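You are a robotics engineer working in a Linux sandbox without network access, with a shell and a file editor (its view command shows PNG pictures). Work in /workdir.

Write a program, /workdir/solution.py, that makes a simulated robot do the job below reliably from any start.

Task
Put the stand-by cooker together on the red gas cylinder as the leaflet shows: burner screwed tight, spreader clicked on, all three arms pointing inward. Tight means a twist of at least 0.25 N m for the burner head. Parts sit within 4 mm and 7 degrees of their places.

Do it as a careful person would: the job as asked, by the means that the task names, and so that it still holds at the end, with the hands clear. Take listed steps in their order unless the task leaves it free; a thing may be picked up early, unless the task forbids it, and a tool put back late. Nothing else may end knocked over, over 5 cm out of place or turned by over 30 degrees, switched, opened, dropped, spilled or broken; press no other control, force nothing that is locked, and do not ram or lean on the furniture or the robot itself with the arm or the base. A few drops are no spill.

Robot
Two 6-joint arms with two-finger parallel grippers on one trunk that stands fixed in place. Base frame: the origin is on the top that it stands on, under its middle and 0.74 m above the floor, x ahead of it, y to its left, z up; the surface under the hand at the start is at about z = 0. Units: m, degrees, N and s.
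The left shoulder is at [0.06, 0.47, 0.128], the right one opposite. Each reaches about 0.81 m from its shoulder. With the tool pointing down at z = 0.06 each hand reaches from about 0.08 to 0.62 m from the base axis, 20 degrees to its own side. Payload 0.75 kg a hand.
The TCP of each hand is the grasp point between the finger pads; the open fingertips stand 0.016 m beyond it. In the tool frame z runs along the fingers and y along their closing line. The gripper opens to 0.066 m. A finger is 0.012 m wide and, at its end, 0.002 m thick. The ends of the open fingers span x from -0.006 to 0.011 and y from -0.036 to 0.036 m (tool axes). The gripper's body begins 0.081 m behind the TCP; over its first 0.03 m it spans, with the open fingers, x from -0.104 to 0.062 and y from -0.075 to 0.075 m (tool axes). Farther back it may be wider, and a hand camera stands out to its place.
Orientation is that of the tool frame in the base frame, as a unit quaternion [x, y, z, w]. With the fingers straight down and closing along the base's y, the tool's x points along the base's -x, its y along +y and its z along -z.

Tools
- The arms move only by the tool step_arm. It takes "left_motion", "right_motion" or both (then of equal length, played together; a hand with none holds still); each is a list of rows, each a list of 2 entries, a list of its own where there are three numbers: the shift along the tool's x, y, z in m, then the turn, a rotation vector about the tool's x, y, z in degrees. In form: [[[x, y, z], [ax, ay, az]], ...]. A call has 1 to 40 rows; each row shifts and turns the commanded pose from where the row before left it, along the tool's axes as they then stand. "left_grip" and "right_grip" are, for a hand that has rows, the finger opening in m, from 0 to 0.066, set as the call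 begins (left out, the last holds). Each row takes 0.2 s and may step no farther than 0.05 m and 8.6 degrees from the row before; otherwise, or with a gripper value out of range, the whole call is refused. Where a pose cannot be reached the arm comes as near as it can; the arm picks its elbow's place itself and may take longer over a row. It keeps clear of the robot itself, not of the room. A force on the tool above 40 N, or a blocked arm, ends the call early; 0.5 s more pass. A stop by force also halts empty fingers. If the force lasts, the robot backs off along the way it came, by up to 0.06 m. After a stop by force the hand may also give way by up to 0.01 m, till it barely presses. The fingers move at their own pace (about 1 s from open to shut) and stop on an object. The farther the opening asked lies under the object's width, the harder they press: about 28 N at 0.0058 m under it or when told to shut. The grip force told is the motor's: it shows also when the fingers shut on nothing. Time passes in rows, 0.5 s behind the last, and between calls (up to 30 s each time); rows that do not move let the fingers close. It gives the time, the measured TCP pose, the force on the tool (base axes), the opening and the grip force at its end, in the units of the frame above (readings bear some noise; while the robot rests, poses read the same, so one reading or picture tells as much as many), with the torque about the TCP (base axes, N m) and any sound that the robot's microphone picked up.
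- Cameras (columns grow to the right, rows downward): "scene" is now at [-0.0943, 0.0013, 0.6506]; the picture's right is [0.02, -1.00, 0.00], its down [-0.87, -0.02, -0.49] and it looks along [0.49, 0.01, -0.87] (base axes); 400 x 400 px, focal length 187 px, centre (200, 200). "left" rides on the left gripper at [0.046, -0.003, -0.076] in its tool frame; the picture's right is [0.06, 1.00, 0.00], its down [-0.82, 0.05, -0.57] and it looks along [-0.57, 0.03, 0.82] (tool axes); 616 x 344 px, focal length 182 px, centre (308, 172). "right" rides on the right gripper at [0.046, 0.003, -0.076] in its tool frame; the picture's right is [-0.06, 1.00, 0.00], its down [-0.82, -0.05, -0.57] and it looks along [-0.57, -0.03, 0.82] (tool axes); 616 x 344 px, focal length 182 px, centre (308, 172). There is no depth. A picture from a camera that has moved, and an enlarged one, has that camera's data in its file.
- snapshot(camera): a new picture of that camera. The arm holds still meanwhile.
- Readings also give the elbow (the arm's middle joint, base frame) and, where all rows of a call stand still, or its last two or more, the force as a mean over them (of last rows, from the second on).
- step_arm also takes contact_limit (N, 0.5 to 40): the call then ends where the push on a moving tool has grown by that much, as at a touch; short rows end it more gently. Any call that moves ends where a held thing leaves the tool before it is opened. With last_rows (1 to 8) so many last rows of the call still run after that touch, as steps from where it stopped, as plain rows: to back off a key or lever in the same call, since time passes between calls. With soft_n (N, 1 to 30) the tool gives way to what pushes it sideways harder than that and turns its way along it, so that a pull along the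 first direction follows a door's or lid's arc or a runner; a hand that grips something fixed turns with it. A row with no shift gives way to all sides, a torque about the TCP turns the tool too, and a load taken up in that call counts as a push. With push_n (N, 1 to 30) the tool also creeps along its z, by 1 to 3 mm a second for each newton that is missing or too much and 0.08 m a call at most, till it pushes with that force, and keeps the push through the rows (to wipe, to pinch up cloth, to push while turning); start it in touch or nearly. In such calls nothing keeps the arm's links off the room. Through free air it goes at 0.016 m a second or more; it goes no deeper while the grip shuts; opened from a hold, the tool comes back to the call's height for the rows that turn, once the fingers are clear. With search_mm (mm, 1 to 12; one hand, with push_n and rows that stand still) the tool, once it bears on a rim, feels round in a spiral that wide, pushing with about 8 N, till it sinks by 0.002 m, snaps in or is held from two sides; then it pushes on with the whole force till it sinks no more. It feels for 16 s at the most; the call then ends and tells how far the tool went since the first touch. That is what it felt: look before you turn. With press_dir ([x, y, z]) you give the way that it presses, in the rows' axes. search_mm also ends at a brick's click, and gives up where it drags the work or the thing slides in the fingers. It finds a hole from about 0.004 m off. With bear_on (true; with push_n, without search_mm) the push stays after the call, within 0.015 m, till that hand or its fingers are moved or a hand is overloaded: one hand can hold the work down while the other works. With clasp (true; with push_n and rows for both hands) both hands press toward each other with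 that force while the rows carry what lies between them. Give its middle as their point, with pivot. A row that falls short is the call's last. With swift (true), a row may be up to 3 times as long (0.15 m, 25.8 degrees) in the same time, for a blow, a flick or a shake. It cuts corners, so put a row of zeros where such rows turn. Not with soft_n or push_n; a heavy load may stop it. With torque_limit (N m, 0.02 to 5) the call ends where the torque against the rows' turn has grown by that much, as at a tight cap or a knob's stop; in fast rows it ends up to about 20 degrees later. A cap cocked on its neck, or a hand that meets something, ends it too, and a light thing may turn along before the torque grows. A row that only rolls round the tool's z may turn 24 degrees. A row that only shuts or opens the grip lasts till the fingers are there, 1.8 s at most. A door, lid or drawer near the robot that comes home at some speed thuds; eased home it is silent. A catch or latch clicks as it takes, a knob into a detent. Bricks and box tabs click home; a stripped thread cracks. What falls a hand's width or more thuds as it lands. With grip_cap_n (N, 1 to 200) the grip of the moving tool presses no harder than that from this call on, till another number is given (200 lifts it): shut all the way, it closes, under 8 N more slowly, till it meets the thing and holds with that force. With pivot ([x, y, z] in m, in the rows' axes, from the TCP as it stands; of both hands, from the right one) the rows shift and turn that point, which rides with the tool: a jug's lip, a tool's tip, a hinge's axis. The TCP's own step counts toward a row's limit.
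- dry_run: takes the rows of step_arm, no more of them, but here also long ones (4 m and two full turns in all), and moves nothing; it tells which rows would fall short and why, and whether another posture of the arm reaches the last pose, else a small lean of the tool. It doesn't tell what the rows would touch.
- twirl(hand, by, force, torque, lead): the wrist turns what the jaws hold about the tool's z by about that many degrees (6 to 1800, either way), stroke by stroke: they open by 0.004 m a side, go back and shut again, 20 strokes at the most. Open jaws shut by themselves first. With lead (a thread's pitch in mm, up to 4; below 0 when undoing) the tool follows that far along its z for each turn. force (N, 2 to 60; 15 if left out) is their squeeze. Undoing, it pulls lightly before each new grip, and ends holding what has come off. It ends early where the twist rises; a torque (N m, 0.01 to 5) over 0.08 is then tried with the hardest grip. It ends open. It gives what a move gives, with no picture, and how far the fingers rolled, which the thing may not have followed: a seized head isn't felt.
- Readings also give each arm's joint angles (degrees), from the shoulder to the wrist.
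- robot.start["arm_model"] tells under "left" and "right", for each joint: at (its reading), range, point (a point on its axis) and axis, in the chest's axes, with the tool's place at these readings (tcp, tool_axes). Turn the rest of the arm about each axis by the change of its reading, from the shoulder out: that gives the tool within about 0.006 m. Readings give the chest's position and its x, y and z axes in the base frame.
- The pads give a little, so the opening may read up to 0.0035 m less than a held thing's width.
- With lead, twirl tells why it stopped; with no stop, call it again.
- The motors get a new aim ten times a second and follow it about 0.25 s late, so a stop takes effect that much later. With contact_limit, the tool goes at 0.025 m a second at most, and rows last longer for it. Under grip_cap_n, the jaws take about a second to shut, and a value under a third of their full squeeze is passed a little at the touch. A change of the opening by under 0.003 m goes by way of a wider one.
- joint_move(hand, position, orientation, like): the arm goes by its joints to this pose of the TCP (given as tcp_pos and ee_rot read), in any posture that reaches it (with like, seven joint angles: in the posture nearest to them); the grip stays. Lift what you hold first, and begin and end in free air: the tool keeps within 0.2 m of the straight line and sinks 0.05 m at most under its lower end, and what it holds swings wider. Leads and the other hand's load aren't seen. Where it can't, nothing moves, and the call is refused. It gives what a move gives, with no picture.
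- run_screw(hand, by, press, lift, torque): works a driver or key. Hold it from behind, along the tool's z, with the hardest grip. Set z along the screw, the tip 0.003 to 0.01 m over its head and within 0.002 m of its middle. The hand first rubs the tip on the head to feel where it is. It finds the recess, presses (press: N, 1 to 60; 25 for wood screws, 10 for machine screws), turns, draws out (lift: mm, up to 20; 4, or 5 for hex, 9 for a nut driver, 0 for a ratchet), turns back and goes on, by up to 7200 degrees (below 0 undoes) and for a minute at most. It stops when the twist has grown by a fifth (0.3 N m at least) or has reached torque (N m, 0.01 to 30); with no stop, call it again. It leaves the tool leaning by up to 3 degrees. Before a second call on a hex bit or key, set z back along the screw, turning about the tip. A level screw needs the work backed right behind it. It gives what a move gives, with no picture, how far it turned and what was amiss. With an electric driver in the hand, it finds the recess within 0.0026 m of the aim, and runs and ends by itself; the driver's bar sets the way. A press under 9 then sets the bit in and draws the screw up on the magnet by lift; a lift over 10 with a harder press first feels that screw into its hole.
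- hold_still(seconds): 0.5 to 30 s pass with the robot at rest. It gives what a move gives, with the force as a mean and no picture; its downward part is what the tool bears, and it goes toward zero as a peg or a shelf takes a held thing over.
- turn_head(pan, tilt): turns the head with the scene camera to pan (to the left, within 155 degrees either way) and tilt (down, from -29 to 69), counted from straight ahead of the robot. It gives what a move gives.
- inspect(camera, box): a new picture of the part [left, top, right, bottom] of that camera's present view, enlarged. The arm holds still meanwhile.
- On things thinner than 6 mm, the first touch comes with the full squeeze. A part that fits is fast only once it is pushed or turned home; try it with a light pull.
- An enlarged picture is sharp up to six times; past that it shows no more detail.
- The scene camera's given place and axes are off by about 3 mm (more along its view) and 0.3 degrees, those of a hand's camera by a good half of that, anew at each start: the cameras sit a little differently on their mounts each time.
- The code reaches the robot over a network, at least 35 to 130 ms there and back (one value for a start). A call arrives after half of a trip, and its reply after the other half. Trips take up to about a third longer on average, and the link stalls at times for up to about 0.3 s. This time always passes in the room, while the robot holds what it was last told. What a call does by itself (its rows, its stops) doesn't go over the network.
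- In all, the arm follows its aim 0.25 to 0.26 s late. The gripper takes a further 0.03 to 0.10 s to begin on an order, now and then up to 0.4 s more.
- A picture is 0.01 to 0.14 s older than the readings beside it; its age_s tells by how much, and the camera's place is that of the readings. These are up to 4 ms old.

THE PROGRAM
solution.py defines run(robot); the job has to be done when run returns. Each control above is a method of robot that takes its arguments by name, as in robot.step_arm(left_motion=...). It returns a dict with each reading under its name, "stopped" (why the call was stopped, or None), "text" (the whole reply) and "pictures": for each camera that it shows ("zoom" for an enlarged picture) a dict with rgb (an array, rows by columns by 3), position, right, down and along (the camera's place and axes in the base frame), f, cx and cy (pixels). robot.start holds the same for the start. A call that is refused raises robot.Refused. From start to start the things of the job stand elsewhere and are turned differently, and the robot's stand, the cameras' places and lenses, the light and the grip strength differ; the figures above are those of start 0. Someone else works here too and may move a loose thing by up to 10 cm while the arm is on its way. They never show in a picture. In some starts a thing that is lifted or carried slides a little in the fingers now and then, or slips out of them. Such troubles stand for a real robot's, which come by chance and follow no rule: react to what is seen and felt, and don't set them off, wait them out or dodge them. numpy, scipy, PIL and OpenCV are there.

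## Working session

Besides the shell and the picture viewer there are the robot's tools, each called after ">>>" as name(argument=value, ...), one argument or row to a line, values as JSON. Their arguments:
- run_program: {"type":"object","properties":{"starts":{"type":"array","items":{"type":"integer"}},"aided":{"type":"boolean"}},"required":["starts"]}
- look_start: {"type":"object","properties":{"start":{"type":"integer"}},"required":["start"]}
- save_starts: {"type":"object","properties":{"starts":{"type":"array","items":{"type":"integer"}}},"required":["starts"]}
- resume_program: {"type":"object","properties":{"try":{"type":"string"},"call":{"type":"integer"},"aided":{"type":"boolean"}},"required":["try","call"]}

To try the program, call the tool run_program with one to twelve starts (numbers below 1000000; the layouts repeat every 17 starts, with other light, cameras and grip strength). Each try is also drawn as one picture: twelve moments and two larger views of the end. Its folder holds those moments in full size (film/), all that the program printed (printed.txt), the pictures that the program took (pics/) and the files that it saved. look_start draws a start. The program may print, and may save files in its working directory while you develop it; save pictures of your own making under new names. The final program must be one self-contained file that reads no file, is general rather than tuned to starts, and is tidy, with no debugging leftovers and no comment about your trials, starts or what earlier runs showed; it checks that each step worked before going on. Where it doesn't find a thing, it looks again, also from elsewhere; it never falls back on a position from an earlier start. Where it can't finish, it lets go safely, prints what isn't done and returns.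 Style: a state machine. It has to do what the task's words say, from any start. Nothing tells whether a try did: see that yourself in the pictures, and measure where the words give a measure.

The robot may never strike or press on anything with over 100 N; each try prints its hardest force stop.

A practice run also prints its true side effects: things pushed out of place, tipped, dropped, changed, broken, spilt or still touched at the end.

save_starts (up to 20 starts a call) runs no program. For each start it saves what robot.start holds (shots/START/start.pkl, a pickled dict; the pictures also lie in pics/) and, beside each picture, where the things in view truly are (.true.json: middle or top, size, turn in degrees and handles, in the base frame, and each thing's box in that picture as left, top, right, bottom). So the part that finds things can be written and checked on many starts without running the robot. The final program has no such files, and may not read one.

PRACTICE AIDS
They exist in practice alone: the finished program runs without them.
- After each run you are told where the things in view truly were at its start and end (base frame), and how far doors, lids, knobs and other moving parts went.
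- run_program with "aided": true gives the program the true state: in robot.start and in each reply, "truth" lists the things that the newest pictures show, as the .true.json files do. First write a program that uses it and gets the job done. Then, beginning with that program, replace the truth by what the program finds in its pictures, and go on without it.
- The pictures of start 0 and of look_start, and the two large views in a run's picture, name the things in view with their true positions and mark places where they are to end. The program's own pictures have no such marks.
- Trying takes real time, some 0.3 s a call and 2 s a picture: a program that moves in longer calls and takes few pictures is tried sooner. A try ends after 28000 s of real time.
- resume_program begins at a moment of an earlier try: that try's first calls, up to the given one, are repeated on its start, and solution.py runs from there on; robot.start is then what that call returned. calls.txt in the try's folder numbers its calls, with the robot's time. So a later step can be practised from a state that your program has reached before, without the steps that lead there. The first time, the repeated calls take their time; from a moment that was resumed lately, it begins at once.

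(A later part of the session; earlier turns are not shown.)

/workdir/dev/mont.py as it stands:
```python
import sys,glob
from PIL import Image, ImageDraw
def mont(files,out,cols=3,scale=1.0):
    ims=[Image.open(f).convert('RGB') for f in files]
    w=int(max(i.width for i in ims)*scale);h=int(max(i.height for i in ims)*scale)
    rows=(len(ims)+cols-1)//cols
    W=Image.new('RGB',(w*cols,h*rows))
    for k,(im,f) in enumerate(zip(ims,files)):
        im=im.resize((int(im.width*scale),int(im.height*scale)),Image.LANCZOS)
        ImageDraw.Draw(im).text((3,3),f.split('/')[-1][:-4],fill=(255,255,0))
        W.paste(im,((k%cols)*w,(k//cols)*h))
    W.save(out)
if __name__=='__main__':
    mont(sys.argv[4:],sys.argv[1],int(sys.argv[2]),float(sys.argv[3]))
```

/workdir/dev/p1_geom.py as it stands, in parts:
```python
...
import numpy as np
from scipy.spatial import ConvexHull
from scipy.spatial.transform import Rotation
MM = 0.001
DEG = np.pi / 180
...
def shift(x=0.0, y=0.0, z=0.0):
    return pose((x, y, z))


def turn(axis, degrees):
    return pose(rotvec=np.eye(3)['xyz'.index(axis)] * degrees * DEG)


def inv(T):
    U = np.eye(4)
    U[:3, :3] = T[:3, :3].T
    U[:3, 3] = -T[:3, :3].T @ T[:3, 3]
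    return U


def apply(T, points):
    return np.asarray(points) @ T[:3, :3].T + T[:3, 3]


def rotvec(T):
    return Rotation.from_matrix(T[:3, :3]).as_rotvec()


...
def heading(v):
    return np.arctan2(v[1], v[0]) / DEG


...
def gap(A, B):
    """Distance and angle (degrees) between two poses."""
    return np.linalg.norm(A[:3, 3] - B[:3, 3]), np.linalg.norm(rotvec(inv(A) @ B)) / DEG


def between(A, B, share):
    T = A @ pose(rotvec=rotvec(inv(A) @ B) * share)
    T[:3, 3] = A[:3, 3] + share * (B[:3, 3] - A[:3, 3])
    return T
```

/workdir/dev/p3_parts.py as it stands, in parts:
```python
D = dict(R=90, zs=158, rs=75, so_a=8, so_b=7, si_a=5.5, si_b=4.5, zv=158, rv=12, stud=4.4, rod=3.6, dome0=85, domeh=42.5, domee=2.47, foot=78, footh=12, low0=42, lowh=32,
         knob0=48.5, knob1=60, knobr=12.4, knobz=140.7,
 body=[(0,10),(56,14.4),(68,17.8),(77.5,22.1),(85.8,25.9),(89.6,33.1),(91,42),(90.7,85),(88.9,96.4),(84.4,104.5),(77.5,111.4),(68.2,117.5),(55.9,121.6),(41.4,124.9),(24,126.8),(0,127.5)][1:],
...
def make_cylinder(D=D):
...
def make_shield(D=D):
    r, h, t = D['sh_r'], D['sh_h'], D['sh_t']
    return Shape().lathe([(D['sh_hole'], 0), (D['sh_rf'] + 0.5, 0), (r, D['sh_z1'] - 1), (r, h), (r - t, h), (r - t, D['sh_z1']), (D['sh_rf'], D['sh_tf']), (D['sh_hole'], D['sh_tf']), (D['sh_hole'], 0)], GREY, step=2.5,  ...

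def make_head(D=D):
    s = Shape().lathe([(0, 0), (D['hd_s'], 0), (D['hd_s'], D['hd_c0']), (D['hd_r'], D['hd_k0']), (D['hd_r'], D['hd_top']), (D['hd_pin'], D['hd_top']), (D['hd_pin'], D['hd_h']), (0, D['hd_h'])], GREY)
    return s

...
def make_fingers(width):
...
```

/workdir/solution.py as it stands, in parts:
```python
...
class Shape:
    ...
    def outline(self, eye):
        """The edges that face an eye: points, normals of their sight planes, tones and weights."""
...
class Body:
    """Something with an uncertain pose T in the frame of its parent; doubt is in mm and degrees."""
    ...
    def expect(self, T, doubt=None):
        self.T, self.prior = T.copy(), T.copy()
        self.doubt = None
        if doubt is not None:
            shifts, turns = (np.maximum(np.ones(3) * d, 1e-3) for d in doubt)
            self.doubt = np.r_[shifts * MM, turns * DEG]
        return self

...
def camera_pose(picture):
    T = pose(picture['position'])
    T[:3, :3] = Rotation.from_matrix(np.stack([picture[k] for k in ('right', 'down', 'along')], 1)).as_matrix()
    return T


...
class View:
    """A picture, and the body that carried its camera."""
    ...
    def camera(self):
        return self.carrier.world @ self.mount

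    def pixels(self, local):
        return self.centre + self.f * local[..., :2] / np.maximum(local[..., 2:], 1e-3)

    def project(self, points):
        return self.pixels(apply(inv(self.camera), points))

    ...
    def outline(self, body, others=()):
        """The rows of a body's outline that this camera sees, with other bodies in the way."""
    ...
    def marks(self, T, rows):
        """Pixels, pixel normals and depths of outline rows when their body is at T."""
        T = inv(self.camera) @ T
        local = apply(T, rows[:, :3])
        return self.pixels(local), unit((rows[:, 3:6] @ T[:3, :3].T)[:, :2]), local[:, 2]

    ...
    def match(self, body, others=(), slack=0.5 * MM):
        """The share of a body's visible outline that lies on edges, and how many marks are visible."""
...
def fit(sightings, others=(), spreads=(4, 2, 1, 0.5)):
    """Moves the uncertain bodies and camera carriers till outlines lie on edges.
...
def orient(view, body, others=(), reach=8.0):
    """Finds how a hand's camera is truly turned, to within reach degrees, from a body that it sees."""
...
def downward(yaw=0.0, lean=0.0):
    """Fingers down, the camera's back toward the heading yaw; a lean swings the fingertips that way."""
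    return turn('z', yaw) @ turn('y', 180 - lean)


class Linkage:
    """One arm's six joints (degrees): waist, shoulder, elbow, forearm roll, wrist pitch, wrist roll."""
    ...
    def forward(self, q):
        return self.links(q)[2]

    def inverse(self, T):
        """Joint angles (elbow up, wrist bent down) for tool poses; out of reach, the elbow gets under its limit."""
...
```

View /tmp/g.png

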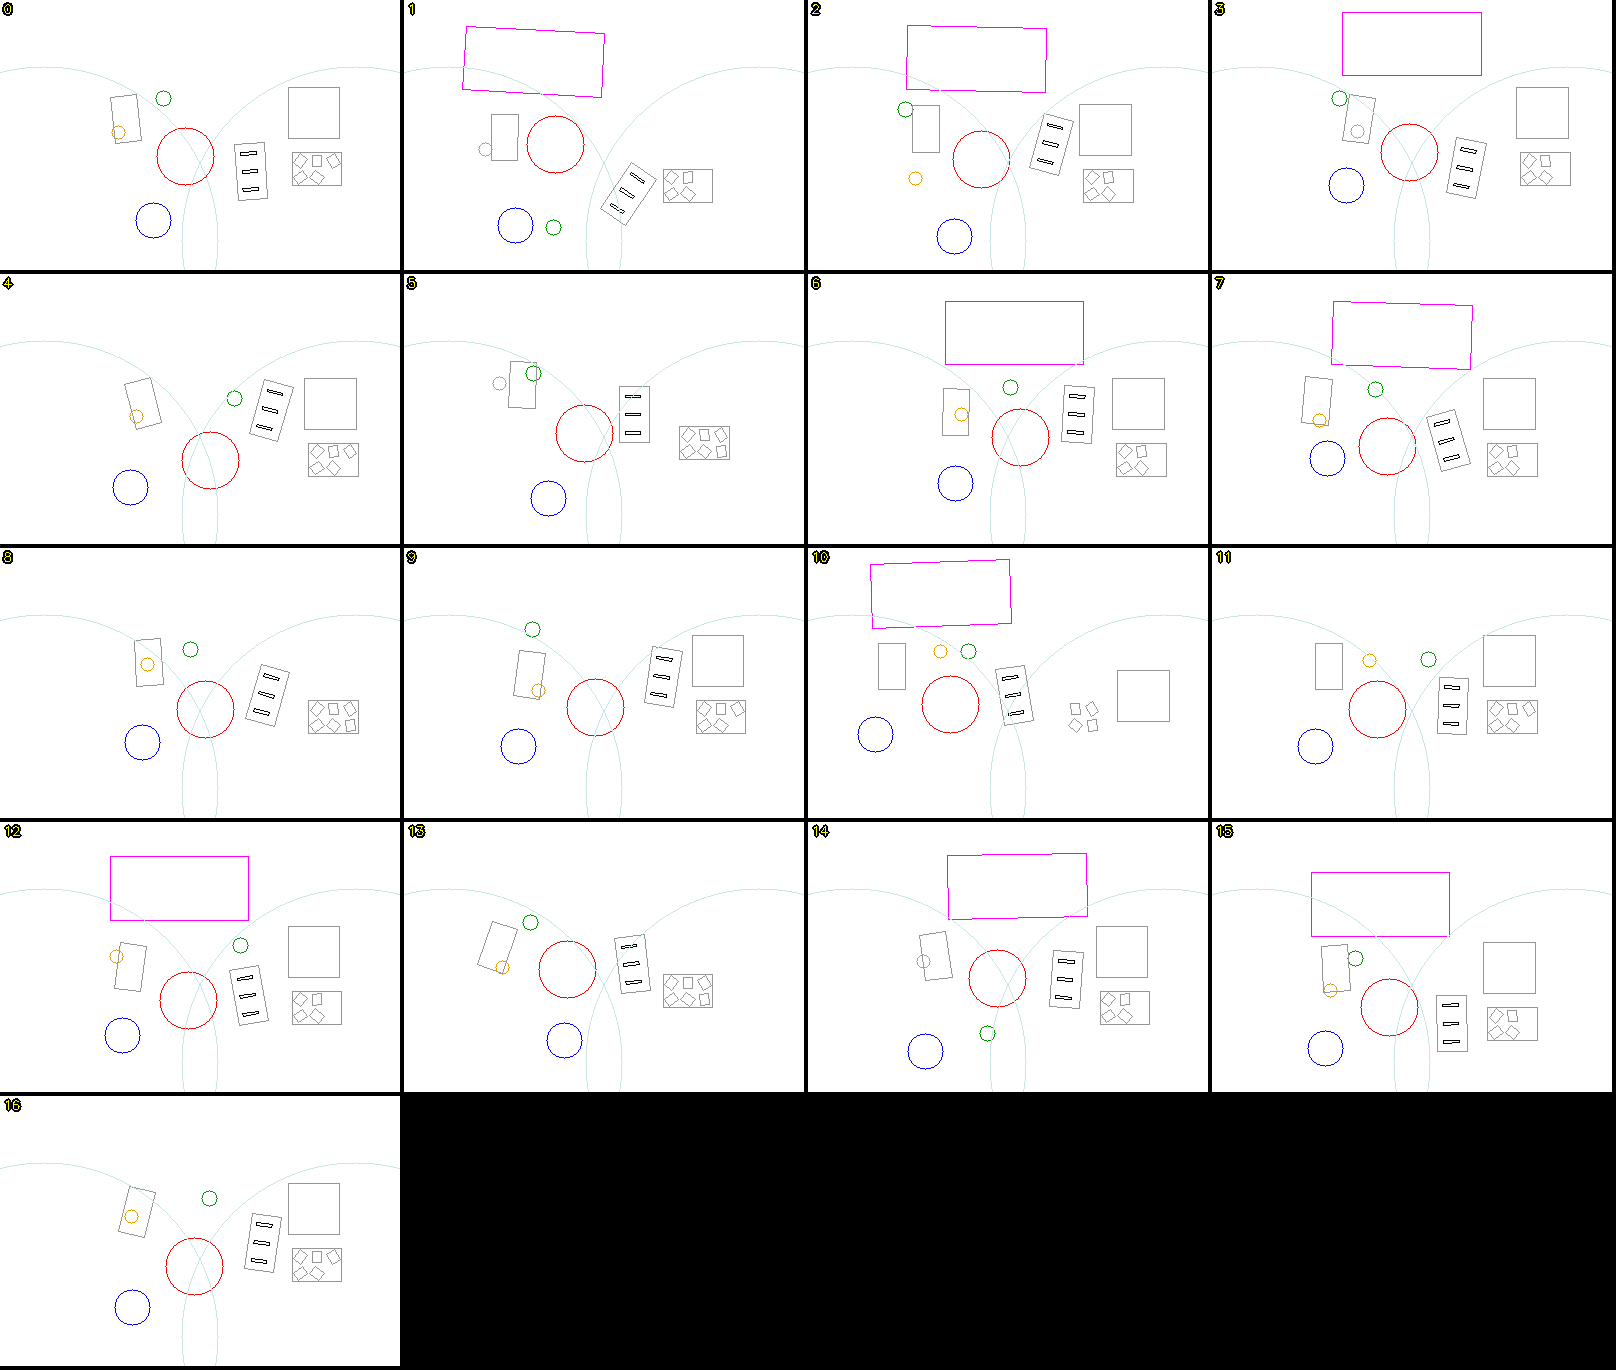

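```bash
cd /workdir; cat > dev/p6_hand.py <<'E'
# ---------------------------------------------------------------------------- the hands

class Setback(Exception):
    """A step did not go as it should."""


def zoom_box(pixels, size, margin=6):
    """The part of a picture, of the picture's proportions, that takes in these pixels."""
    low, high = np.clip(pixels.min(0) - margin, 0, size), np.clip(pixels.max(0) + margin, 0, size)
    span = size * np.clip(((high - low) / size).max(), 1 / 6, 1)
    corner = np.clip((low + high - span) / 2, 0, size - span)
    return [int(round(v)) for v in (*corner, *(corner + span))]


class Hand:
    """One arm with its gripper and camera.  Poses are true ones; joint angles are as they are read."""

    TRIM_DOUBT = np.array([1.5, 1.0, 1.0, 2.5, 2.0, 3.5, 1.0, 1.0, 2.0, 3.0, 3.0, 1.0])
    PARK = np.array([5.0, -37, 102, 0, 114, 5])

    def __init__(self, robot, name):
        self.robot, self.name, self.reply = robot, name, robot.start
        self.linkage = Linkage(robot.start['arm_model'][name], robot.start['chest position'])
        self.aim = self.reading
        self.trim = np.zeros(12)  # joint offsets (degrees), shifts of tool and base (mm)
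        self.lags = np.outer([-1, 1], [0.2, 0.5, 0.4, 0.2, 0.25, 0.2])  # aim less reading, going down and up
        self.picture = robot.start['pictures'][name]
        self.mount = self.read_mount = inv(self.reading) @ camera_pose(self.picture)
        self.held = None

    def value(self, key):
        return self.reply[f'{self.name}_{key}']

    @property
    def reading(self):
        return pose(self.value('tcp_pos'), Rotation.from_quat(self.value('ee_rot')).as_rotvec())

    @property
    def joints(self):
        return self.linkage.inverse(self.reading)

    @property
    def pose(self):
        return self.pose_at(self.joints)

    def pose_at(self, q, trim=None):
        trim = self.trim if trim is None else trim
        return pose(trim[9:] * MM) @ self.linkage.forward(q + trim[:6]) @ pose(trim[6:9] * MM)

    def joints_for(self, T):
        return self.linkage.inverse(pose(-self.trim[9:] * MM) @ T @ pose(-self.trim[6:9] * MM)) - self.trim[:6]

    # ---- seeing

    def view(self, points=None):
        """A new picture, enlarged round the points if some are given."""
        if points is None:
            picture = self.picture = self.robot.snapshot(camera=self.name)['pictures'][self.name]
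        else:
            whole = View(self.picture, Body(None, self.pose), self.mount)
            picture = self.robot.inspect(camera=self.name, box=zoom_box(whole.project(points), whole.size))['pictures']['zoom']
        q = self.linkage.inverse(camera_pose(picture) @ inv(self.read_mount))
        view = View(picture, Body(make_fingers(self.value('width')), self.pose_at(q)), self.mount)
        view.joints = q
        return view

    def find_mount(self, pictures):
        """Finds from the open fingers' edges how the camera sits on the hand."""
        fingers = Body(make_fingers(self.value('width')), np.eye(4), (2, 0.1))
        fit([(View(picture, Body(None, np.eye(4)), self.read_mount), fingers) for picture in pictures], spreads=(3, 2, 1.5, 1, 0.5, 0.3))
        self.mount = inv(fingers.T) @ self.read_mount

    def learn(self, fixes, centre):
        """Fits the trim to (joint angles, true pose) pairs, got by looking at a point; gives the worst miss there."""
        def misses(trim):
            errors = [self.pose_at(q, trim) @ inv(T) for q, T in fixes]
            return np.array([np.r_[(apply(E, centre) - centre) / MM, rotvec(E) / DEG / 0.3] for E in errors])

        self.trim = least_squares(lambda trim: np.r_[trim / self.TRIM_DOUBT, misses(trim).ravel()], self.trim).x
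        return np.abs(misses(self.trim)).max()

    # ---- moving

    def call(self, control, **arguments):
        self.reply = getattr(self.robot, control)(**arguments)
        return self.reply

    def play(self, aims, grip=None, **options):
        """Commands these poses, a row each; tells why the arm stopped early, if it did."""
        if grip is not None:
            options[f'{self.name}_grip'] = grip
        for first in range(0, len(aims), 40):
            rows = []
            for T in aims[first:first + 40]:
                D = inv(self.aim) @ T
                rows.append([D[:3, 3].tolist(), (rotvec(D) / DEG).tolist()])
                self.aim = T
            stopped = self.call('step_arm', **{f'{self.name}_motion': rows}, **options)['stopped']
            if stopped or 'push_n' in options:
                self.aim = self.reading
                return stopped
        return None

    def aims_along(self, route, stride):
        """Commanded poses, evenly paced and easing in and out, along joint waypoints."""
        route = np.array([self.linkage.inverse(self.aim), *route])
        fine = np.vstack([route[:1], *(np.linspace(a, b, 41)[1:] for a, b in zip(route, route[1:]))])
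        tools = self.linkage.forward(fine)
        turned = Rotation.from_matrix(np.swapaxes(tools[:-1, :3, :3], 1, 2) @ tools[1:, :3, :3]).magnitude() / DEG
        shifted = np.linalg.norm(np.diff(tools[:, :3, 3], axis=0), axis=1)
        effort = np.r_[0, np.cumsum(np.maximum(shifted / stride, turned / 7.5) + 1e-9)]
        count = int(np.ceil(effort[-1])) + 1
        paces = np.cumsum(np.r_[0.5, np.ones(count - 2), 0.5]) * effort[-1] / (count - 1)
        return self.linkage.forward(np.array([np.interp(paces, effort, column) for column in fine.T]).T)

    def follow(self, route, stride=0.035, grip=None):
        stopped = self.play(self.aims_along(route, stride), grip)
        if stopped:
            raise Setback(f'the {self.name} hand was stopped: {stopped}')

    def line(self, T, stride=0.012):
        """Moves the tool straight to a pose."""
        start = self.pose_at(self.linkage.inverse(self.aim))
        self.follow([self.joints_for(between(start, T, s)) for s in np.linspace(0, 1, 7)[1:]], stride)

    def step(self, T, rows=2, **options):
        """A short move that leads each joint by the lag that its friction was last seen to cause."""
        before, goal = self.joints, self.joints_for(T)
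        way = np.where(np.abs(goal - before) < 0.04, 0, np.sign(goal - before))
        lead = np.choose(way.astype(int) + 1, [self.lags[0], self.lags.mean(0), self.lags[1]])
        start, end = self.aim, self.linkage.forward(goal + lead)
        rows = max(rows, int(max(np.array(gap(start, end)) / (0.008, 4))) + 1)
        stopped = self.play([between(start, end, (k + 1) / rows) for k in range(rows)] + [end], **options)
        after = self.joints
        for j in np.nonzero(way * (not stopped))[0]:
            side, moved = int(way[j] > 0), (after[j] - before[j]) * way[j] > 0.05
            change = goal[j] - after[j] if moved else way[j] * np.clip(abs(goal[j] - after[j]), 0.06, 0.2)
            self.lags[side, j] = np.clip(self.lags[side, j] + 0.8 * change, -1.8, 1.8)
        return stopped

    def settle(self, T, within=0.7 * MM, point=(0, 0, 0), tries=6):
        """Brings a point of the tool to where it is at pose T; gives the miss that remains."""
        for _ in range(tries):
            self.step(T)
            miss = np.linalg.norm(apply(self.pose, point) - apply(T, point))
            if miss < within:
                break
        return miss

    def rest(self, rows=3, **options):
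        return self.play([self.aim] * rows, **options)

    def grip(self, width):
        self.rest(1, grip=width)
        return self.value('width')

    def resync(self):
        """Sets the commanded pose outright, as it isn't known exactly after a touch."""
        self.call('joint_move', hand=self.name, position=self.aim[:3, 3].tolist(),
                  orientation=Rotation.from_matrix(self.aim[:3, :3]).as_quat().tolist(), like=list(self.value('joint angles')))

E
sed -i 's/^from scipy.spatial import ConvexHull/from scipy.optimize import least_squares\nfrom scipy.spatial import ConvexHull/' dev/p1_geom.py
sed -i 's/knob0=48.5, knob1=60, knobr=12.4/knob0=44, knob1=58, knobr=12.4/' dev/p3_parts.py
cat > dev/x0.py <<'E'
import pickle, sys
np.set_printoptions(precision=2, suppress=True, linewidth=160)
LOG = None
def log(*a):
    global LOG
    if LOG is None: LOG = open('log.txt', 'w')
    print(*a, file=LOG, flush=True)
def v6(T): return np.r_[T[:3, 3] / MM, rotvec(T) / DEG]
def truths(r, name): return [t for t in r['truth'] if t['name'] == name]
def brief(h):
    r = h.reply
    t = r['text']; extra = [l for l in t.split('\n') if not any(l.startswith(k) for k in ('t:', 'left_', 'right_', 'chest', 'head pan', 'left joints', 'right joints'))]
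    return f"t={r['t']} p={h.pose[:3,3]/MM} F={h.value('ft_force')} M={h.value('moment')} w={h.value('width')} g={h.value('gripper_force')} {r['stopped'] or ''} {extra}"
NV = [0]
def show(view, bodies, name=''):
    im = cv2.resize(view.rgb, None, fx=1.5, fy=1.5, interpolation=cv2.INTER_CUBIC)
    for i, b in enumerate(bodies):
        rows = view.outline(b, [*bodies, view.carrier])
        for p in view.marks(b.world, rows)[0]:
            q = p * 1.5 - 0.5
            if np.abs(q).max() < 1e4: cv2.circle(im, (int(q[0] * 16), int(q[1] * 16)), 14, [(0, 255, 0), (0, 255, 255), (255, 0, 255), (255, 255, 0)][i % 4], -1, cv2.LINE_AA, 4)
    NV[0] += 1
    cv2.imwrite(f'v{NV[0]:03d}_{name}.jpg', im[..., ::-1], [cv2.IMWRITE_JPEG_QUALITY, 88])
def corners(body): return apply(body.world, body.shape.triangles.reshape(-1, 3))
def calibrate(h, cyl):
    c = cyl.T[:3, 3] + [0, 0, 0.14]
    az = heading(c - h.linkage.shoulder)
    fixes, pics = [], [h.picture]
    views = []
    for roll, lean, back, z in ((0, 25, 0.07, 0.28), (70, 10, 0.06, 0.27), (-70, 10, 0.06, 0.27), (0, 55, 0.12, 0.22)):
        T = pose([c[0] - back * np.cos(az * DEG), c[1] - back * np.sin(az * DEG), z]) @ downward(az, lean) @ turn('z', roll)
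        h.follow([h.joints_for(T)]); h.rest(4)
        views.append(h.view()); pics.append(h.picture)
    h.find_mount(pics); log('mount', v6(h.mount @ inv(h.read_mount)))
    for v in views:
        v.mount = h.mount; v.carrier.expect(h.pose_at(v.joints), (10, 4))
        s = orient(v, cyl, [v.carrier]); fixes.append((v.joints, v.carrier.T)); m = h.learn(fixes, c)
        log('calib', round(s, 2), round(m, 2), h.trim)
def local(h, bodies, focus, spreads=(4, 2, 1, 0.5, 0.3), name='', whole=True, others=()):
    h.rest(4)
    views = ([h.view()] if whole else []) + [h.view(f) for f in focus]
    for b in bodies:
        if getattr(b, 'held', False): b.parent = views[-1].carrier
    fit([(v, b) for v in views for b in bodies], [views[0].carrier, *others], spreads)
    for b in bodies: log('  fit', name, v6(b.T), 'moved', v6(inv(b.prior) @ b.T), [np.round(v.match(b, [*bodies, v.carrier]), 2) for v in views])
    for v in views: show(v, bodies, name)
def descend(h, T, n, point=(0, 0, 0), **kw):
    A = h.pose; B = T.copy(); B[:3, 3] += T[:3, :3] @ [0, 0, 0] ; d = A[2, 3] - T[2, 3]
    for k in range(n):
        G = shift(z=d * (1 - (k + 1) / n)) @ T
        st = h.step(G, **kw); log('   step', (apply(h.pose, point) - apply(G, point)) / MM, h.value('ft_force'), st or '')
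        if st: return st
E
cat > dev/x1.py <<'E'
def run(robot):
    L, R = Hand(robot, 'left'), Hand(robot, 'right')
    s = robot.start
    t = truths(s, 'small gas cylinder')[0]
    R.follow([R.PARK]); L.follow([L.PARK]); robot.turn_head(pan=8, tilt=55)
    s = robot.snapshot(camera='scene'); t = truths(s, 'small gas cylinder')[0]
    cyl = Body(make_cylinder(), shift(*t['centre'][:2]) @ turn('z', t['yaw'] + 90))
    calibrate(L, cyl)
    h = L
    s = robot.snapshot(camera='scene'); log(s['truth'])
    t = truths(s, 'wind shield') or truths(robot.start, 'wind shield'); t = t[0]
    sh = Body(make_shield(), shift(*t['centre'][:2]), ((5, 5, 2), (0.5, 0.5, 0)))
    az = heading(sh.T[:3, 3] - h.linkage.shoulder)
    grasp = shift(-0.055, 0, 0.036) @ downward(90)
    G = sh.T @ turn('z', az) @ grasp
    h.follow([h.joints_for(shift(z=0.2) @ G), h.joints_for(shift(z=0.06) @ G)], grip=0.024)
    local(h, [sh], [corners(sh)], name='shield')
    G = sh.T @ turn('z', az) @ grasp
    h.line(shift(z=0.03) @ G); descend(h, G, 4); log(brief(h))
    h.grip(0); log('shut', brief(h))
    sh.expect(inv(h.pose) @ sh.T, (2, 2)); sh.held = True; sh.parent = Body(None, h.pose)
    local(h, [sh], [], name='gripped')
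    h.line(shift(z=0.05) @ G); local(h, [sh], [], name='lifted'); log(brief(h))
    h.line(shift(z=0.22) @ G, 0.03)
    azc = heading(cyl.T[:3, 3] - h.linkage.shoulder)
    place = lambda z: cyl.T @ shift(z=z) @ turn('z', azc - heading(cyl.T[:3, 0])) @ inv(turn('z', -az * 0) @ sh.T @ turn('z', az - heading(sh.prior[:3, 0]) * 0))
    h.follow([h.joints_for(place(0.215))])
    cyl.expect(cyl.T, (3, 1))
    local(h, [sh, cyl], [apply(cyl.T, [[0.02, 0.02, 0.16], [-0.02, -0.02, 0.22]])], name='over')
    descend(h, place(0.185), 5, sh.T[:3, 3])
    local(h, [sh, cyl], [apply(cyl.T, [[0.02, 0.02, 0.17], [-0.02, -0.02, 0.19]])], name='hover', spreads=(1, .5, .3))
    log('settle', h.settle(place(0.183), 0.4 * MM, sh.T[:3, 3]) / MM)
    descend(h, place(0.172), 4, sh.T[:3, 3])
    local(h, [sh, cyl], [apply(cyl.T, [[0.02, 0.02, 0.17], [-0.02, -0.02, 0.19]])], name='in', spreads=(1, .5, .3))
    descend(h, place(0.159), 4, sh.T[:3, 3])
    h.grip(0.02); log(brief(h))
    h.line(shift(z=0.05) @ h.pose)
    sh = Body(sh.shape, cyl.T @ shift(z=0.158), (2, 2))
    local(h, [sh, cyl], [apply(cyl.T, [[0.02, 0.02, 0.16], [-0.02, -0.02, 0.19]])], name='done')
    log(h.lags)
    # head
    t = truths(s, 'burner head') or truths(robot.start, 'burner head'); t = t[0]
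    hd = Body(make_head(), shift(*t['centre'][:2], t['foot_top_z'][0]), ((5, 5, 2), (0.5, 0.5, 0)))
    az = heading(hd.T[:3, 3] - h.linkage.shoulder)
    grasp = turn('z', az) @ shift(0, 0, 0.053) @ downward(0)
    G = hd.T @ grasp
    h.follow([h.joints_for(pose([*G[:2, 3], 0.25]) @ downward(az, 10)), h.joints_for(shift(z=0.06) @ G)], grip=0.066)
    local(h, [hd], [corners(hd)], name='head')
    G = hd.T @ grasp
    h.line(shift(z=0.035) @ G); descend(h, G, 4); log(brief(h))
    h.grip(0); log('shut', brief(h))
    hd.expect(inv(h.pose) @ hd.T, (2, (2, 2, 0))); hd.held = True; hd.parent = Body(None, h.pose)
    local(h, [hd], [corners(hd)], name='gripped', whole=False)
    h.line(shift(z=0.21) @ G, 0.03); log(brief(h))
    place = lambda z: cyl.T @ shift(z=z) @ turn('z', azc - az - heading(cyl.T[:3, 0])) @ inv(hd.T)
    h.follow([h.joints_for(place(0.215))]); hd.parent = Body(None, h.pose)
    cyl.expect(cyl.T, (3, 1)); sh.expect(inv(cyl.T) @ sh.T); sh.parent = cyl
    local(h, [hd, cyl, sh], [corners(hd)], name='over')
    descend(h, place(0.183), 6, hd.T[:3, 3])
    local(h, [hd, cyl, sh], [], name='hover', spreads=(1, .5, .3))
    log('settle', h.settle(place(0.182), 0.4 * MM, hd.T[:3, 3]) / MM)
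    descend(h, place(0.160), 11, hd.T[:3, 3], contact_limit=7); log(brief(h), 'foot', apply(inv(cyl.T) @ h.pose, hd.T[:3, 3]) / MM)
    h.rest(8, push_n=6); log('push', brief(h), 'foot', apply(inv(cyl.T) @ h.pose, hd.T[:3, 3]) / MM)
    log(truths(robot.snapshot(camera='scene'), 'burner head'))
    h.grip(0.066); log(brief(h)); h.rest(5)
    log(truths(robot.snapshot(camera='scene'), 'burner head'))
    h.view()
    for k in range(3):
        h.call('twirl', hand='left', by=720, force=15, torque=0.35, lead=1.5); log('twirl', brief(h))
        s = robot.snapshot(camera='left'); log(truths(s, 'burner head'), truths(s, 'small gas cylinder'))
        if 'twist' in h.reply['text']: break
    h.aim = h.reading; h.line(shift(z=0.05) @ h.pose); h.view()
E
cat > dev/build.sh <<'E'
#!/bin/bash
cd /workdir; cat dev/p[0-9]*_*.py "$@" > solution.py; python3 -c "import ast;ast.parse(open('solution.py').read())"
E
chmod +x dev/build.sh; dev/build.sh dev/x0.py dev/x1.py
```

```text
(no output)
```

>>> run_program(
  starts=[15],
  aided=true,
)

```text
start 15: the program ran to its end; ended at 139 s after 115 calls; force stops 0; side effects: none; picture: runs/009_start15/film.png
truly, at the start (base frame, m): small gas cylinder middle [0.227, 0.068, 0.089], turned -91.0 degrees; wind shield middle [0.102, 0.261, 0.017], turned -86.0 degrees; pot support arm middle [0.122, -0.119, 0.073], turned -89.0 degrees; pot support arm middle [0.177, -0.118, 0.073], turned -89.0 degrees; pot support arm middle [0.232, -0.117, 0.073], turned -89.0 degrees; burner head middle [0.375, 0.171, 0.032], turned 52.0 degrees; flame spreader middle [0.277, 0.246, 0.014], turned 105.0 degrees; burner board middle [0.344, 0.231, 0.011], turned -87.0 degrees; arm holder middle [0.177, -0.122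, 0.026], turned -89.0 degrees; stand-by cooker leaflet middle [0.537, 0.095, 0.133], turned -90.0 degrees; fresh quail egg middle [0.2, -0.255, 0.023], turned 139.0 degrees; fresh quail egg middle [0.15, -0.255, 0.023], turned 127.0 degrees; fresh quail egg middle [0.2, -0.305, 0.023], turned -177.0 degrees; upper egg tier middle [0.345, -0.295, 0.01], turned -90.0 degrees; fresh quail egg middle [0.15, -0.305, 0.023], turned 49.0 degrees; pulp egg holder middle [0.175, -0.305, 0.007], turned -90.0 degrees
truly, at the end (base frame, m): small gas cylinder middle [0.227, 0.068, 0.089], turned -90.0 degrees; wind shield middle [0.101, 0.186, 0.017], turned -86.0 degrees; pot support arm middle [0.122, -0.12, 0.073], turned -90.0 degrees; pot support arm middle [0.177, -0.12, 0.073], turned -90.0 degrees; pot support arm middle [0.232, -0.12, 0.073], turned -90.0 degrees; burner head middle [0.026, -0.085, 0.022], turned -159.0 degrees; flame spreader middle [0.277, 0.246, 0.014], turned 105.0 degrees; egg rack base middle [0.24, -0.51, 0.016], turned -90.0 degrees; fresh quail egg middle [0.2, -0.355, 0.023], turned -147.0 degrees; burner board middle [0.344, 0.231, 0.011], turned -87.0 degrees; fresh quail egg middle [0.15, -0.355, 0.023], turned 5.0 degrees; arm holder middle [0.177, -0.124, 0.026], turned -90.0 degrees; fresh quail egg middle [0.2, -0.305, 0.023], turned -177.0 degrees; stand-by cooker leaflet middle [0.537, 0.095, 0.133], turned -90.0 degrees; fresh quail egg middle [0.15, -0.305, 0.023], turned 49.0 degrees; pulp egg holder middle [0.175, -0.305, 0.007], turned -90.0 degrees
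```

```bash
cd /workdir; cut -c1-330 runs/009_start15/log.txt; cd runs/009_start15; python3 ../../dev/mont.py /tmp/m.png 4 0.43 v*.jpg
```

```text
mount [-3.43 -0.11  0.32  0.02 -0.16  0.01]
calib 0.6 0.37 [-1.2  -0.75 -0.04  3.01  0.22 -1.34  0.12  0.18 -0.27  1.04  1.75  0.  ]
calib 0.53 0.75 [-0.94 -0.63 -0.17  2.75  0.3  -1.01  0.53  0.3  -0.61  1.77  1.48  0.04]
calib 0.56 1.01 [-0.88 -0.59 -0.25  2.71  0.4  -0.99  0.58  0.45 -0.52  1.82  1.42  0.06]
calib 0.6 0.93 [-0.18 -0.6  -0.02  2.48  0.08 -0.26  0.57  0.52 -1.51  4.64  3.02  0.08]
[{'name': 'small gas cylinder', 'centre': [0.227, 0.068, 0.089], 'size': [0.177, 0.177, 0.178], 'yaw': -91.0, 'tilt': 0, 'foot_top_z': [0.0, 0.178]}, {'name': 'wind shield', 'centre': [0.102, 0.261, 0.017], 'size': [0.112, 0.112, 0.033], 'yaw': -86.0, 'tilt': 0, 'foot_top_z': [0.0, 0.033]}, {'name': 'pot support arm', 'centre': 
  fit shield [104.7  262.86   0.33   0.19   1.17   0.  ] moved [2.7  1.86 0.33 0.19 1.17 0.  ] [array([  0.71, 299.  ]), array([  0.74, 299.  ])]
   step [ 0.79  0.55 -0.65] [0.2, -0.5, 3.4] 
   step [ 0.37  0.24 -0.13] [0.2, -0.1, 4.3] 
   step [ 1.01 -0.88  0.33] [-0.1, -1.4, 3.4] 
   step [-0.38 -0.27  0.14] [1.0, -1.8, 3.5] 
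t=40.6 p=[ 94.22 316.39  36.86] F=[1.0, -1.8, 3.5] M=[0.19, 0.05, -0.01] w=0.0237 g=0.1  []
shut t=41.8 p=[ 93.96 317.19  35.45] F=[0.4, -1.6, 1.9] M=[0.09, 0.04, -0.02] w=0.0002 g=23.8  []
  fit gripped [   1.88  -55.53   34.1    17.98 -175.83    1.75] moved [-1.94 -0.25  0.54  0.89  3.24  0.05] [array([  0.1, 191.8])]
  fit lifted [  -3.46  -56.06   30.96   18.14 -176.88    1.24] moved [3.39 0.31 3.69 0.66 2.15 0.02] [array([  0.18, 209.  ])]
t=46.5 p=[ 94.45 318.51  84.86] F=[1.4, -0.5, -4.2] M=[-0.18, 0.03, 0.04] w=0.0002 g=23.9  []
  fit over [  -2.62  -57.65   31.86   18.12 -177.04  -10.75] moved [ 2.89 -1.42  2.79 -6.95  0.89  0.03] [array([  0.16, 213.2 ]), array([ 0.08, 32.8 ])]
  fit over [227.    69.95  -3.4   -0.53   1.96   3.18] moved [-0.03  1.95 -3.4  -0.55  1.96  4.18] [array([  0.52, 182.9 ]), array([0., 0.])]
   step [-3.48  1.01 -0.11] [-3.5, 7.5, -4.7] 
   step [ 0.93  0.77 -3.11] [-0.1, -0.6, 2.6] 
   step [-0.32 -0.39 -2.43] [3.9, -9.6, 3.0] 
   step [ 0.49  0.26 -1.24] [4.0, -8.3, 3.2] 
   step [-0.86 -1.96  1.66] [3.3, -7.2, 2.8] 
  fit hover [  -3.21  -56.34   31.45   18.37 -178.52   -6.23] moved [ 3.2  -0.02  3.2  -3.9  -0.08 -0.03] [array([  0.09, 215.8 ]), array([ 0.04, 34.6 ])]
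  fit hover [232.6   68.89  -1.79  -1.25   0.1    3.64] moved [ 5.59  0.99 -1.79 -1.26  0.09  4.64] [array([  0.55, 184.9 ]), array([ 0.12, 10.  ])]
settle 1.3928931957293134
   step [ 0.52 -0.89 -1.09] [0.3, -1.0, 3.3] 
   step [-0.36 -0.12 -0.04] [2.7, -8.9, 2.7] 
   step [0.92 0.53 0.87] [0.4, -1.6, 4.0] 
   step [ 0.89  0.52 -0.14] [-0.6, 1.6, 1.7] 
  fit in [  -3.2   -56.75   31.67   18.29 -177.86   -7.83] moved [ 3.28 -0.41  2.97 -5.    0.41 -0.02] [array([  0.09, 219.2 ]), array([ 0.05, 32.2 ])]
  fit in [230.27  67.44  -2.7   -2.04   1.39   4.19] moved [ 3.28 -0.5  -2.7  -2.05  1.38  5.19] [array([  0.53, 199.1 ]), array([ 0.23, 23.  ])]
   step [ 0.41  0.38 -1.3 ] [-1.9, 3.0, -0.8] 
   step [-0.35  0.17  0.41] [3.0, -8.1, 3.5] 
   step [0.52 0.01 1.36] [1.1, -2.5, 2.9] 
   step [ 0.67 -0.7   0.25] [-0.7, 0.0, 1.7] 
t=79.8 p=[209.51 122.41 189.88] F=[1.8, -1.9, 1.8] M=[0.18, 0.15, 0.0] w=0.0198 g=0.1  []
  fit done [231.67  74.94 153.04  -0.94  -1.35   4.25] moved [-2.04  1.98 -2.1   0.99 -2.78  0.02] [array([  0.14, 260.8 ]), array([ 0.14, 41.8 ])]
  fit done [224.45  70.41  -7.41  -1.     3.64   4.63] moved [-2.59  2.37 -7.41 -1.03  3.63  5.63] [array([  0.47, 267.6 ]), array([ 0.38, 42.  ])]
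[[-0.18 -0.75 -0.6   0.04 -0.02 -0.36]
 [ 0.26  0.21  0.41  0.31  0.22  0.01]]
  fit head [376.62 169.9    5.    -0.84  -0.93  -0.  ] moved [ 1.62 -1.1   5.   -0.84 -0.93 -0.  ] [array([  0.59, 180.8 ]), array([  0.57, 180.8 ])]
   step [-0.76 -0.53  1.13] [1.0, 0.0, 2.5] 
   step [-0.48  1.07 -0.03] [1.1, -2.0, 2.3] 
   step [-0.04  0.79  0.22] [0.9, -0.8, 3.3] 
   step [ 0.68 -0.31  1.67] [0.8, -0.4, 2.3] 
t=94.4 p=[376.44 170.37  59.66] F=[0.8, -0.4, 2.3] M=[0.07, 0.16, 0.04] w=0.0656 g=0.0  []
shut t=95.9 p=[376.44 170.78  58.83] F=[-1.3, 2.2, 4.1] M=[0.0, -0.14, -0.04] w=0.0508 g=30.5  []
  fit gripped [   0.89   -0.12   53.28  -66.63 -166.53    0.08] moved [ 0.07  0.71  0.55  0.4   0.45 -0.  ] [array([  0.6, 182. ])]
t=99.8 p=[374.69 171.66 264.44] F=[-4.1, 4.7, -6.4] M=[-0.07, -0.15, 0.01] w=0.0508 g=30.9  []
  fit over [   0.8     0.03   53.55  -66.64 -166.55    0.34] moved [ 0.23  0.76  0.28  0.54  0.37 -0.  ] [array([  0.52, 182.  ]), array([  0.63, 182.  ])]
  fit over [219.48  65.29   0.2   -2.8    6.01   4.05] moved [-5.84 -4.82  7.18 -1.69  2.45 -0.61] [array([  0.33, 132.6 ]), array([ 0.22, 56.2 ])]
  fit over [ -2.75   1.54 160.64  -0.13  -4.99  -0.42] moved [0. 0. 0. 0. 0. 0.] [array([  0.2, 204.6]), array([ 0.15, 66.  ])]
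   step [-0.13  0.85 -3.31] [5.5, -10.1, 1.9] 
   step [-0.47  0.14 -0.27] [5.3, -10.1, 3.0] 
   step [ 1.16 -0.23  1.53] [4.6, -8.8, 2.4] 
   step [ 0.39 -0.85 -0.51] [6.0, -11.0, 1.5] 
   step [-0.25 -0.92 -1.66] [5.6, -10.1, 3.3] 
   step [0.08 0.74 0.15] [1.6, -5.7, 1.3] 
  fit hover [   1.08   -0.13   54.32  -66.43 -166.02    0.37] moved [-0.07  0.84 -0.49  0.77  0.89  0.  ] [array([  0.51, 182.6 ])]
  fit hover [220.17  64.61   1.06  -2.83   5.82   3.54] moved [-5.27 -5.56  8.07 -1.7   2.26 -1.12] [array([ 0.48, 76.4 ])]
  fit hover [ -2.75   1.54 160.64  -0.13  -4.99  -0.42] moved [0. 0. 0. 0. 0. 0.] [array([  0.19, 192.2 ])]
settle 0.8037851739092533
   step [-0.32 -1.01  2.16] [5.4, -10.0, 1.7] 
   step [-0.26 -0.84  2.94] [5.1, -10.6, 2.2] 
   step [-0.11 -0.8   4.52] [0.4, -0.5, 0.6] stopped in row 3 (left hand): the force on the tool changed by as much as was asked; the commanded pose now lies on the row's line, as far along as the tool got
t=122.8 p=[241.02  75.7  234.31] F=[0.4, -0.5, 0.6] M=[-0.16, 0.05, 0.0] w=0.0508 g=31.1 stopped in row 3 (left hand): the force on the tool changed by as much as was asked; the commanded pose now lies on the row's line, as far along as the tool got ["stopped in row 3 (left hand): the force on the tool changed by as much as was 
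push t=125.0 p=[241.53  75.29 234.25] F=[2.8, -3.0, 14.4] M=[0.23, 0.26, 0.02] w=0.0508 g=31.1  [] foot [ -1.72  -3.02 180.09]
[{'name': 'burner head', 'centre': [0.24, 0.073, 0.208], 'size': [0.052, 0.051, 0.063], 'yaw': 29.0, 'tilt': 7, 'foot_top_z': [0.174, 0.243]}]
t=126.1 p=[241.76  76.4  228.14] F=[0.2, 0.1, 3.7] M=[0.15, 0.05, 0.0] w=0.0659 g=0.1  []
[{'name': 'burner head', 'centre': [0.038, -0.08, 0.022], 'size': [0.052, 0.051, 0.063], 'yaw': -158.0, 'tilt': 65, 'foot_top_z': [-0.02, 0.063]}]
twirl t=132.3 p=[242.27  75.87 225.42] F=[1.8, -2.2, 2.3] M=[0.14, 0.16, -0.02] w=0.0 g=24.5 the jaws are shut, and hold nothing ['fingers rolled: 0.0', 'strokes: 0', 'stopped: the jaws are shut, and hold nothing']
[{'name': 'burner head', 'centre': [0.026, -0.085, 0.022], 'size': [0.052, 0.051, 0.063], 'yaw': -159.0, 'tilt': 65, 'foot_top_z': [-0.022, 0.065]}] [{'name': 'small gas cylinder', 'centre': [0.227, 0.068, 0.089], 'size': [0.177, 0.177, 0.178], 'yaw': -90.0, 'tilt': 0, 'foot_top_z': [0.0, 0.178]}]
twirl t=134.4 p=[242.17  75.96 225.02] F=[1.4, -2.2, 2.2] M=[0.12, 0.15, -0.01] w=0.0 g=24.5 the jaws are shut, and hold nothing ['fingers rolled: 0.0', 'strokes: 0', 'stopped: the jaws are shut, and hold nothing']
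[{'name': 'burner head', 'centre': [0.026, -0.085, 0.022], 'size': [0.052, 0.051, 0.063], 'yaw': -159.0, 'tilt': 65, 'foot_top_z': [-0.022, 0.065]}] [{'name': 'small gas cylinder', 'centre': [0.227, 0.068, 0.089], 'size': [0.177, 0.177, 0.178], 'yaw': -90.0, 'tilt': 0, 'foot_top_z': [0.0, 0.178]}]
twirl t=136.6 p=[242.07  76.16 224.81] F=[1.4, -2.2, 1.3] M=[0.14, 0.1, -0.04] w=0.0 g=24.4 the jaws are shut, and hold nothing ['fingers rolled: 0.0', 'strokes: 0', 'stopped: the jaws are shut, and hold nothing']
[{'name': 'burner head', 'centre': [0.026, -0.085, 0.022], 'size': [0.052, 0.051, 0.063], 'yaw': -159.0, 'tilt': 65, 'foot_top_z': [-0.022, 0.065]}] [{'name': 'small gas cylinder', 'centre': [0.227, 0.068, 0.089], 'size': [0.177, 0.177, 0.178], 'yaw': -90.0, 'tilt': 0, 'foot_top_z': [0.0, 0.178]}]
```

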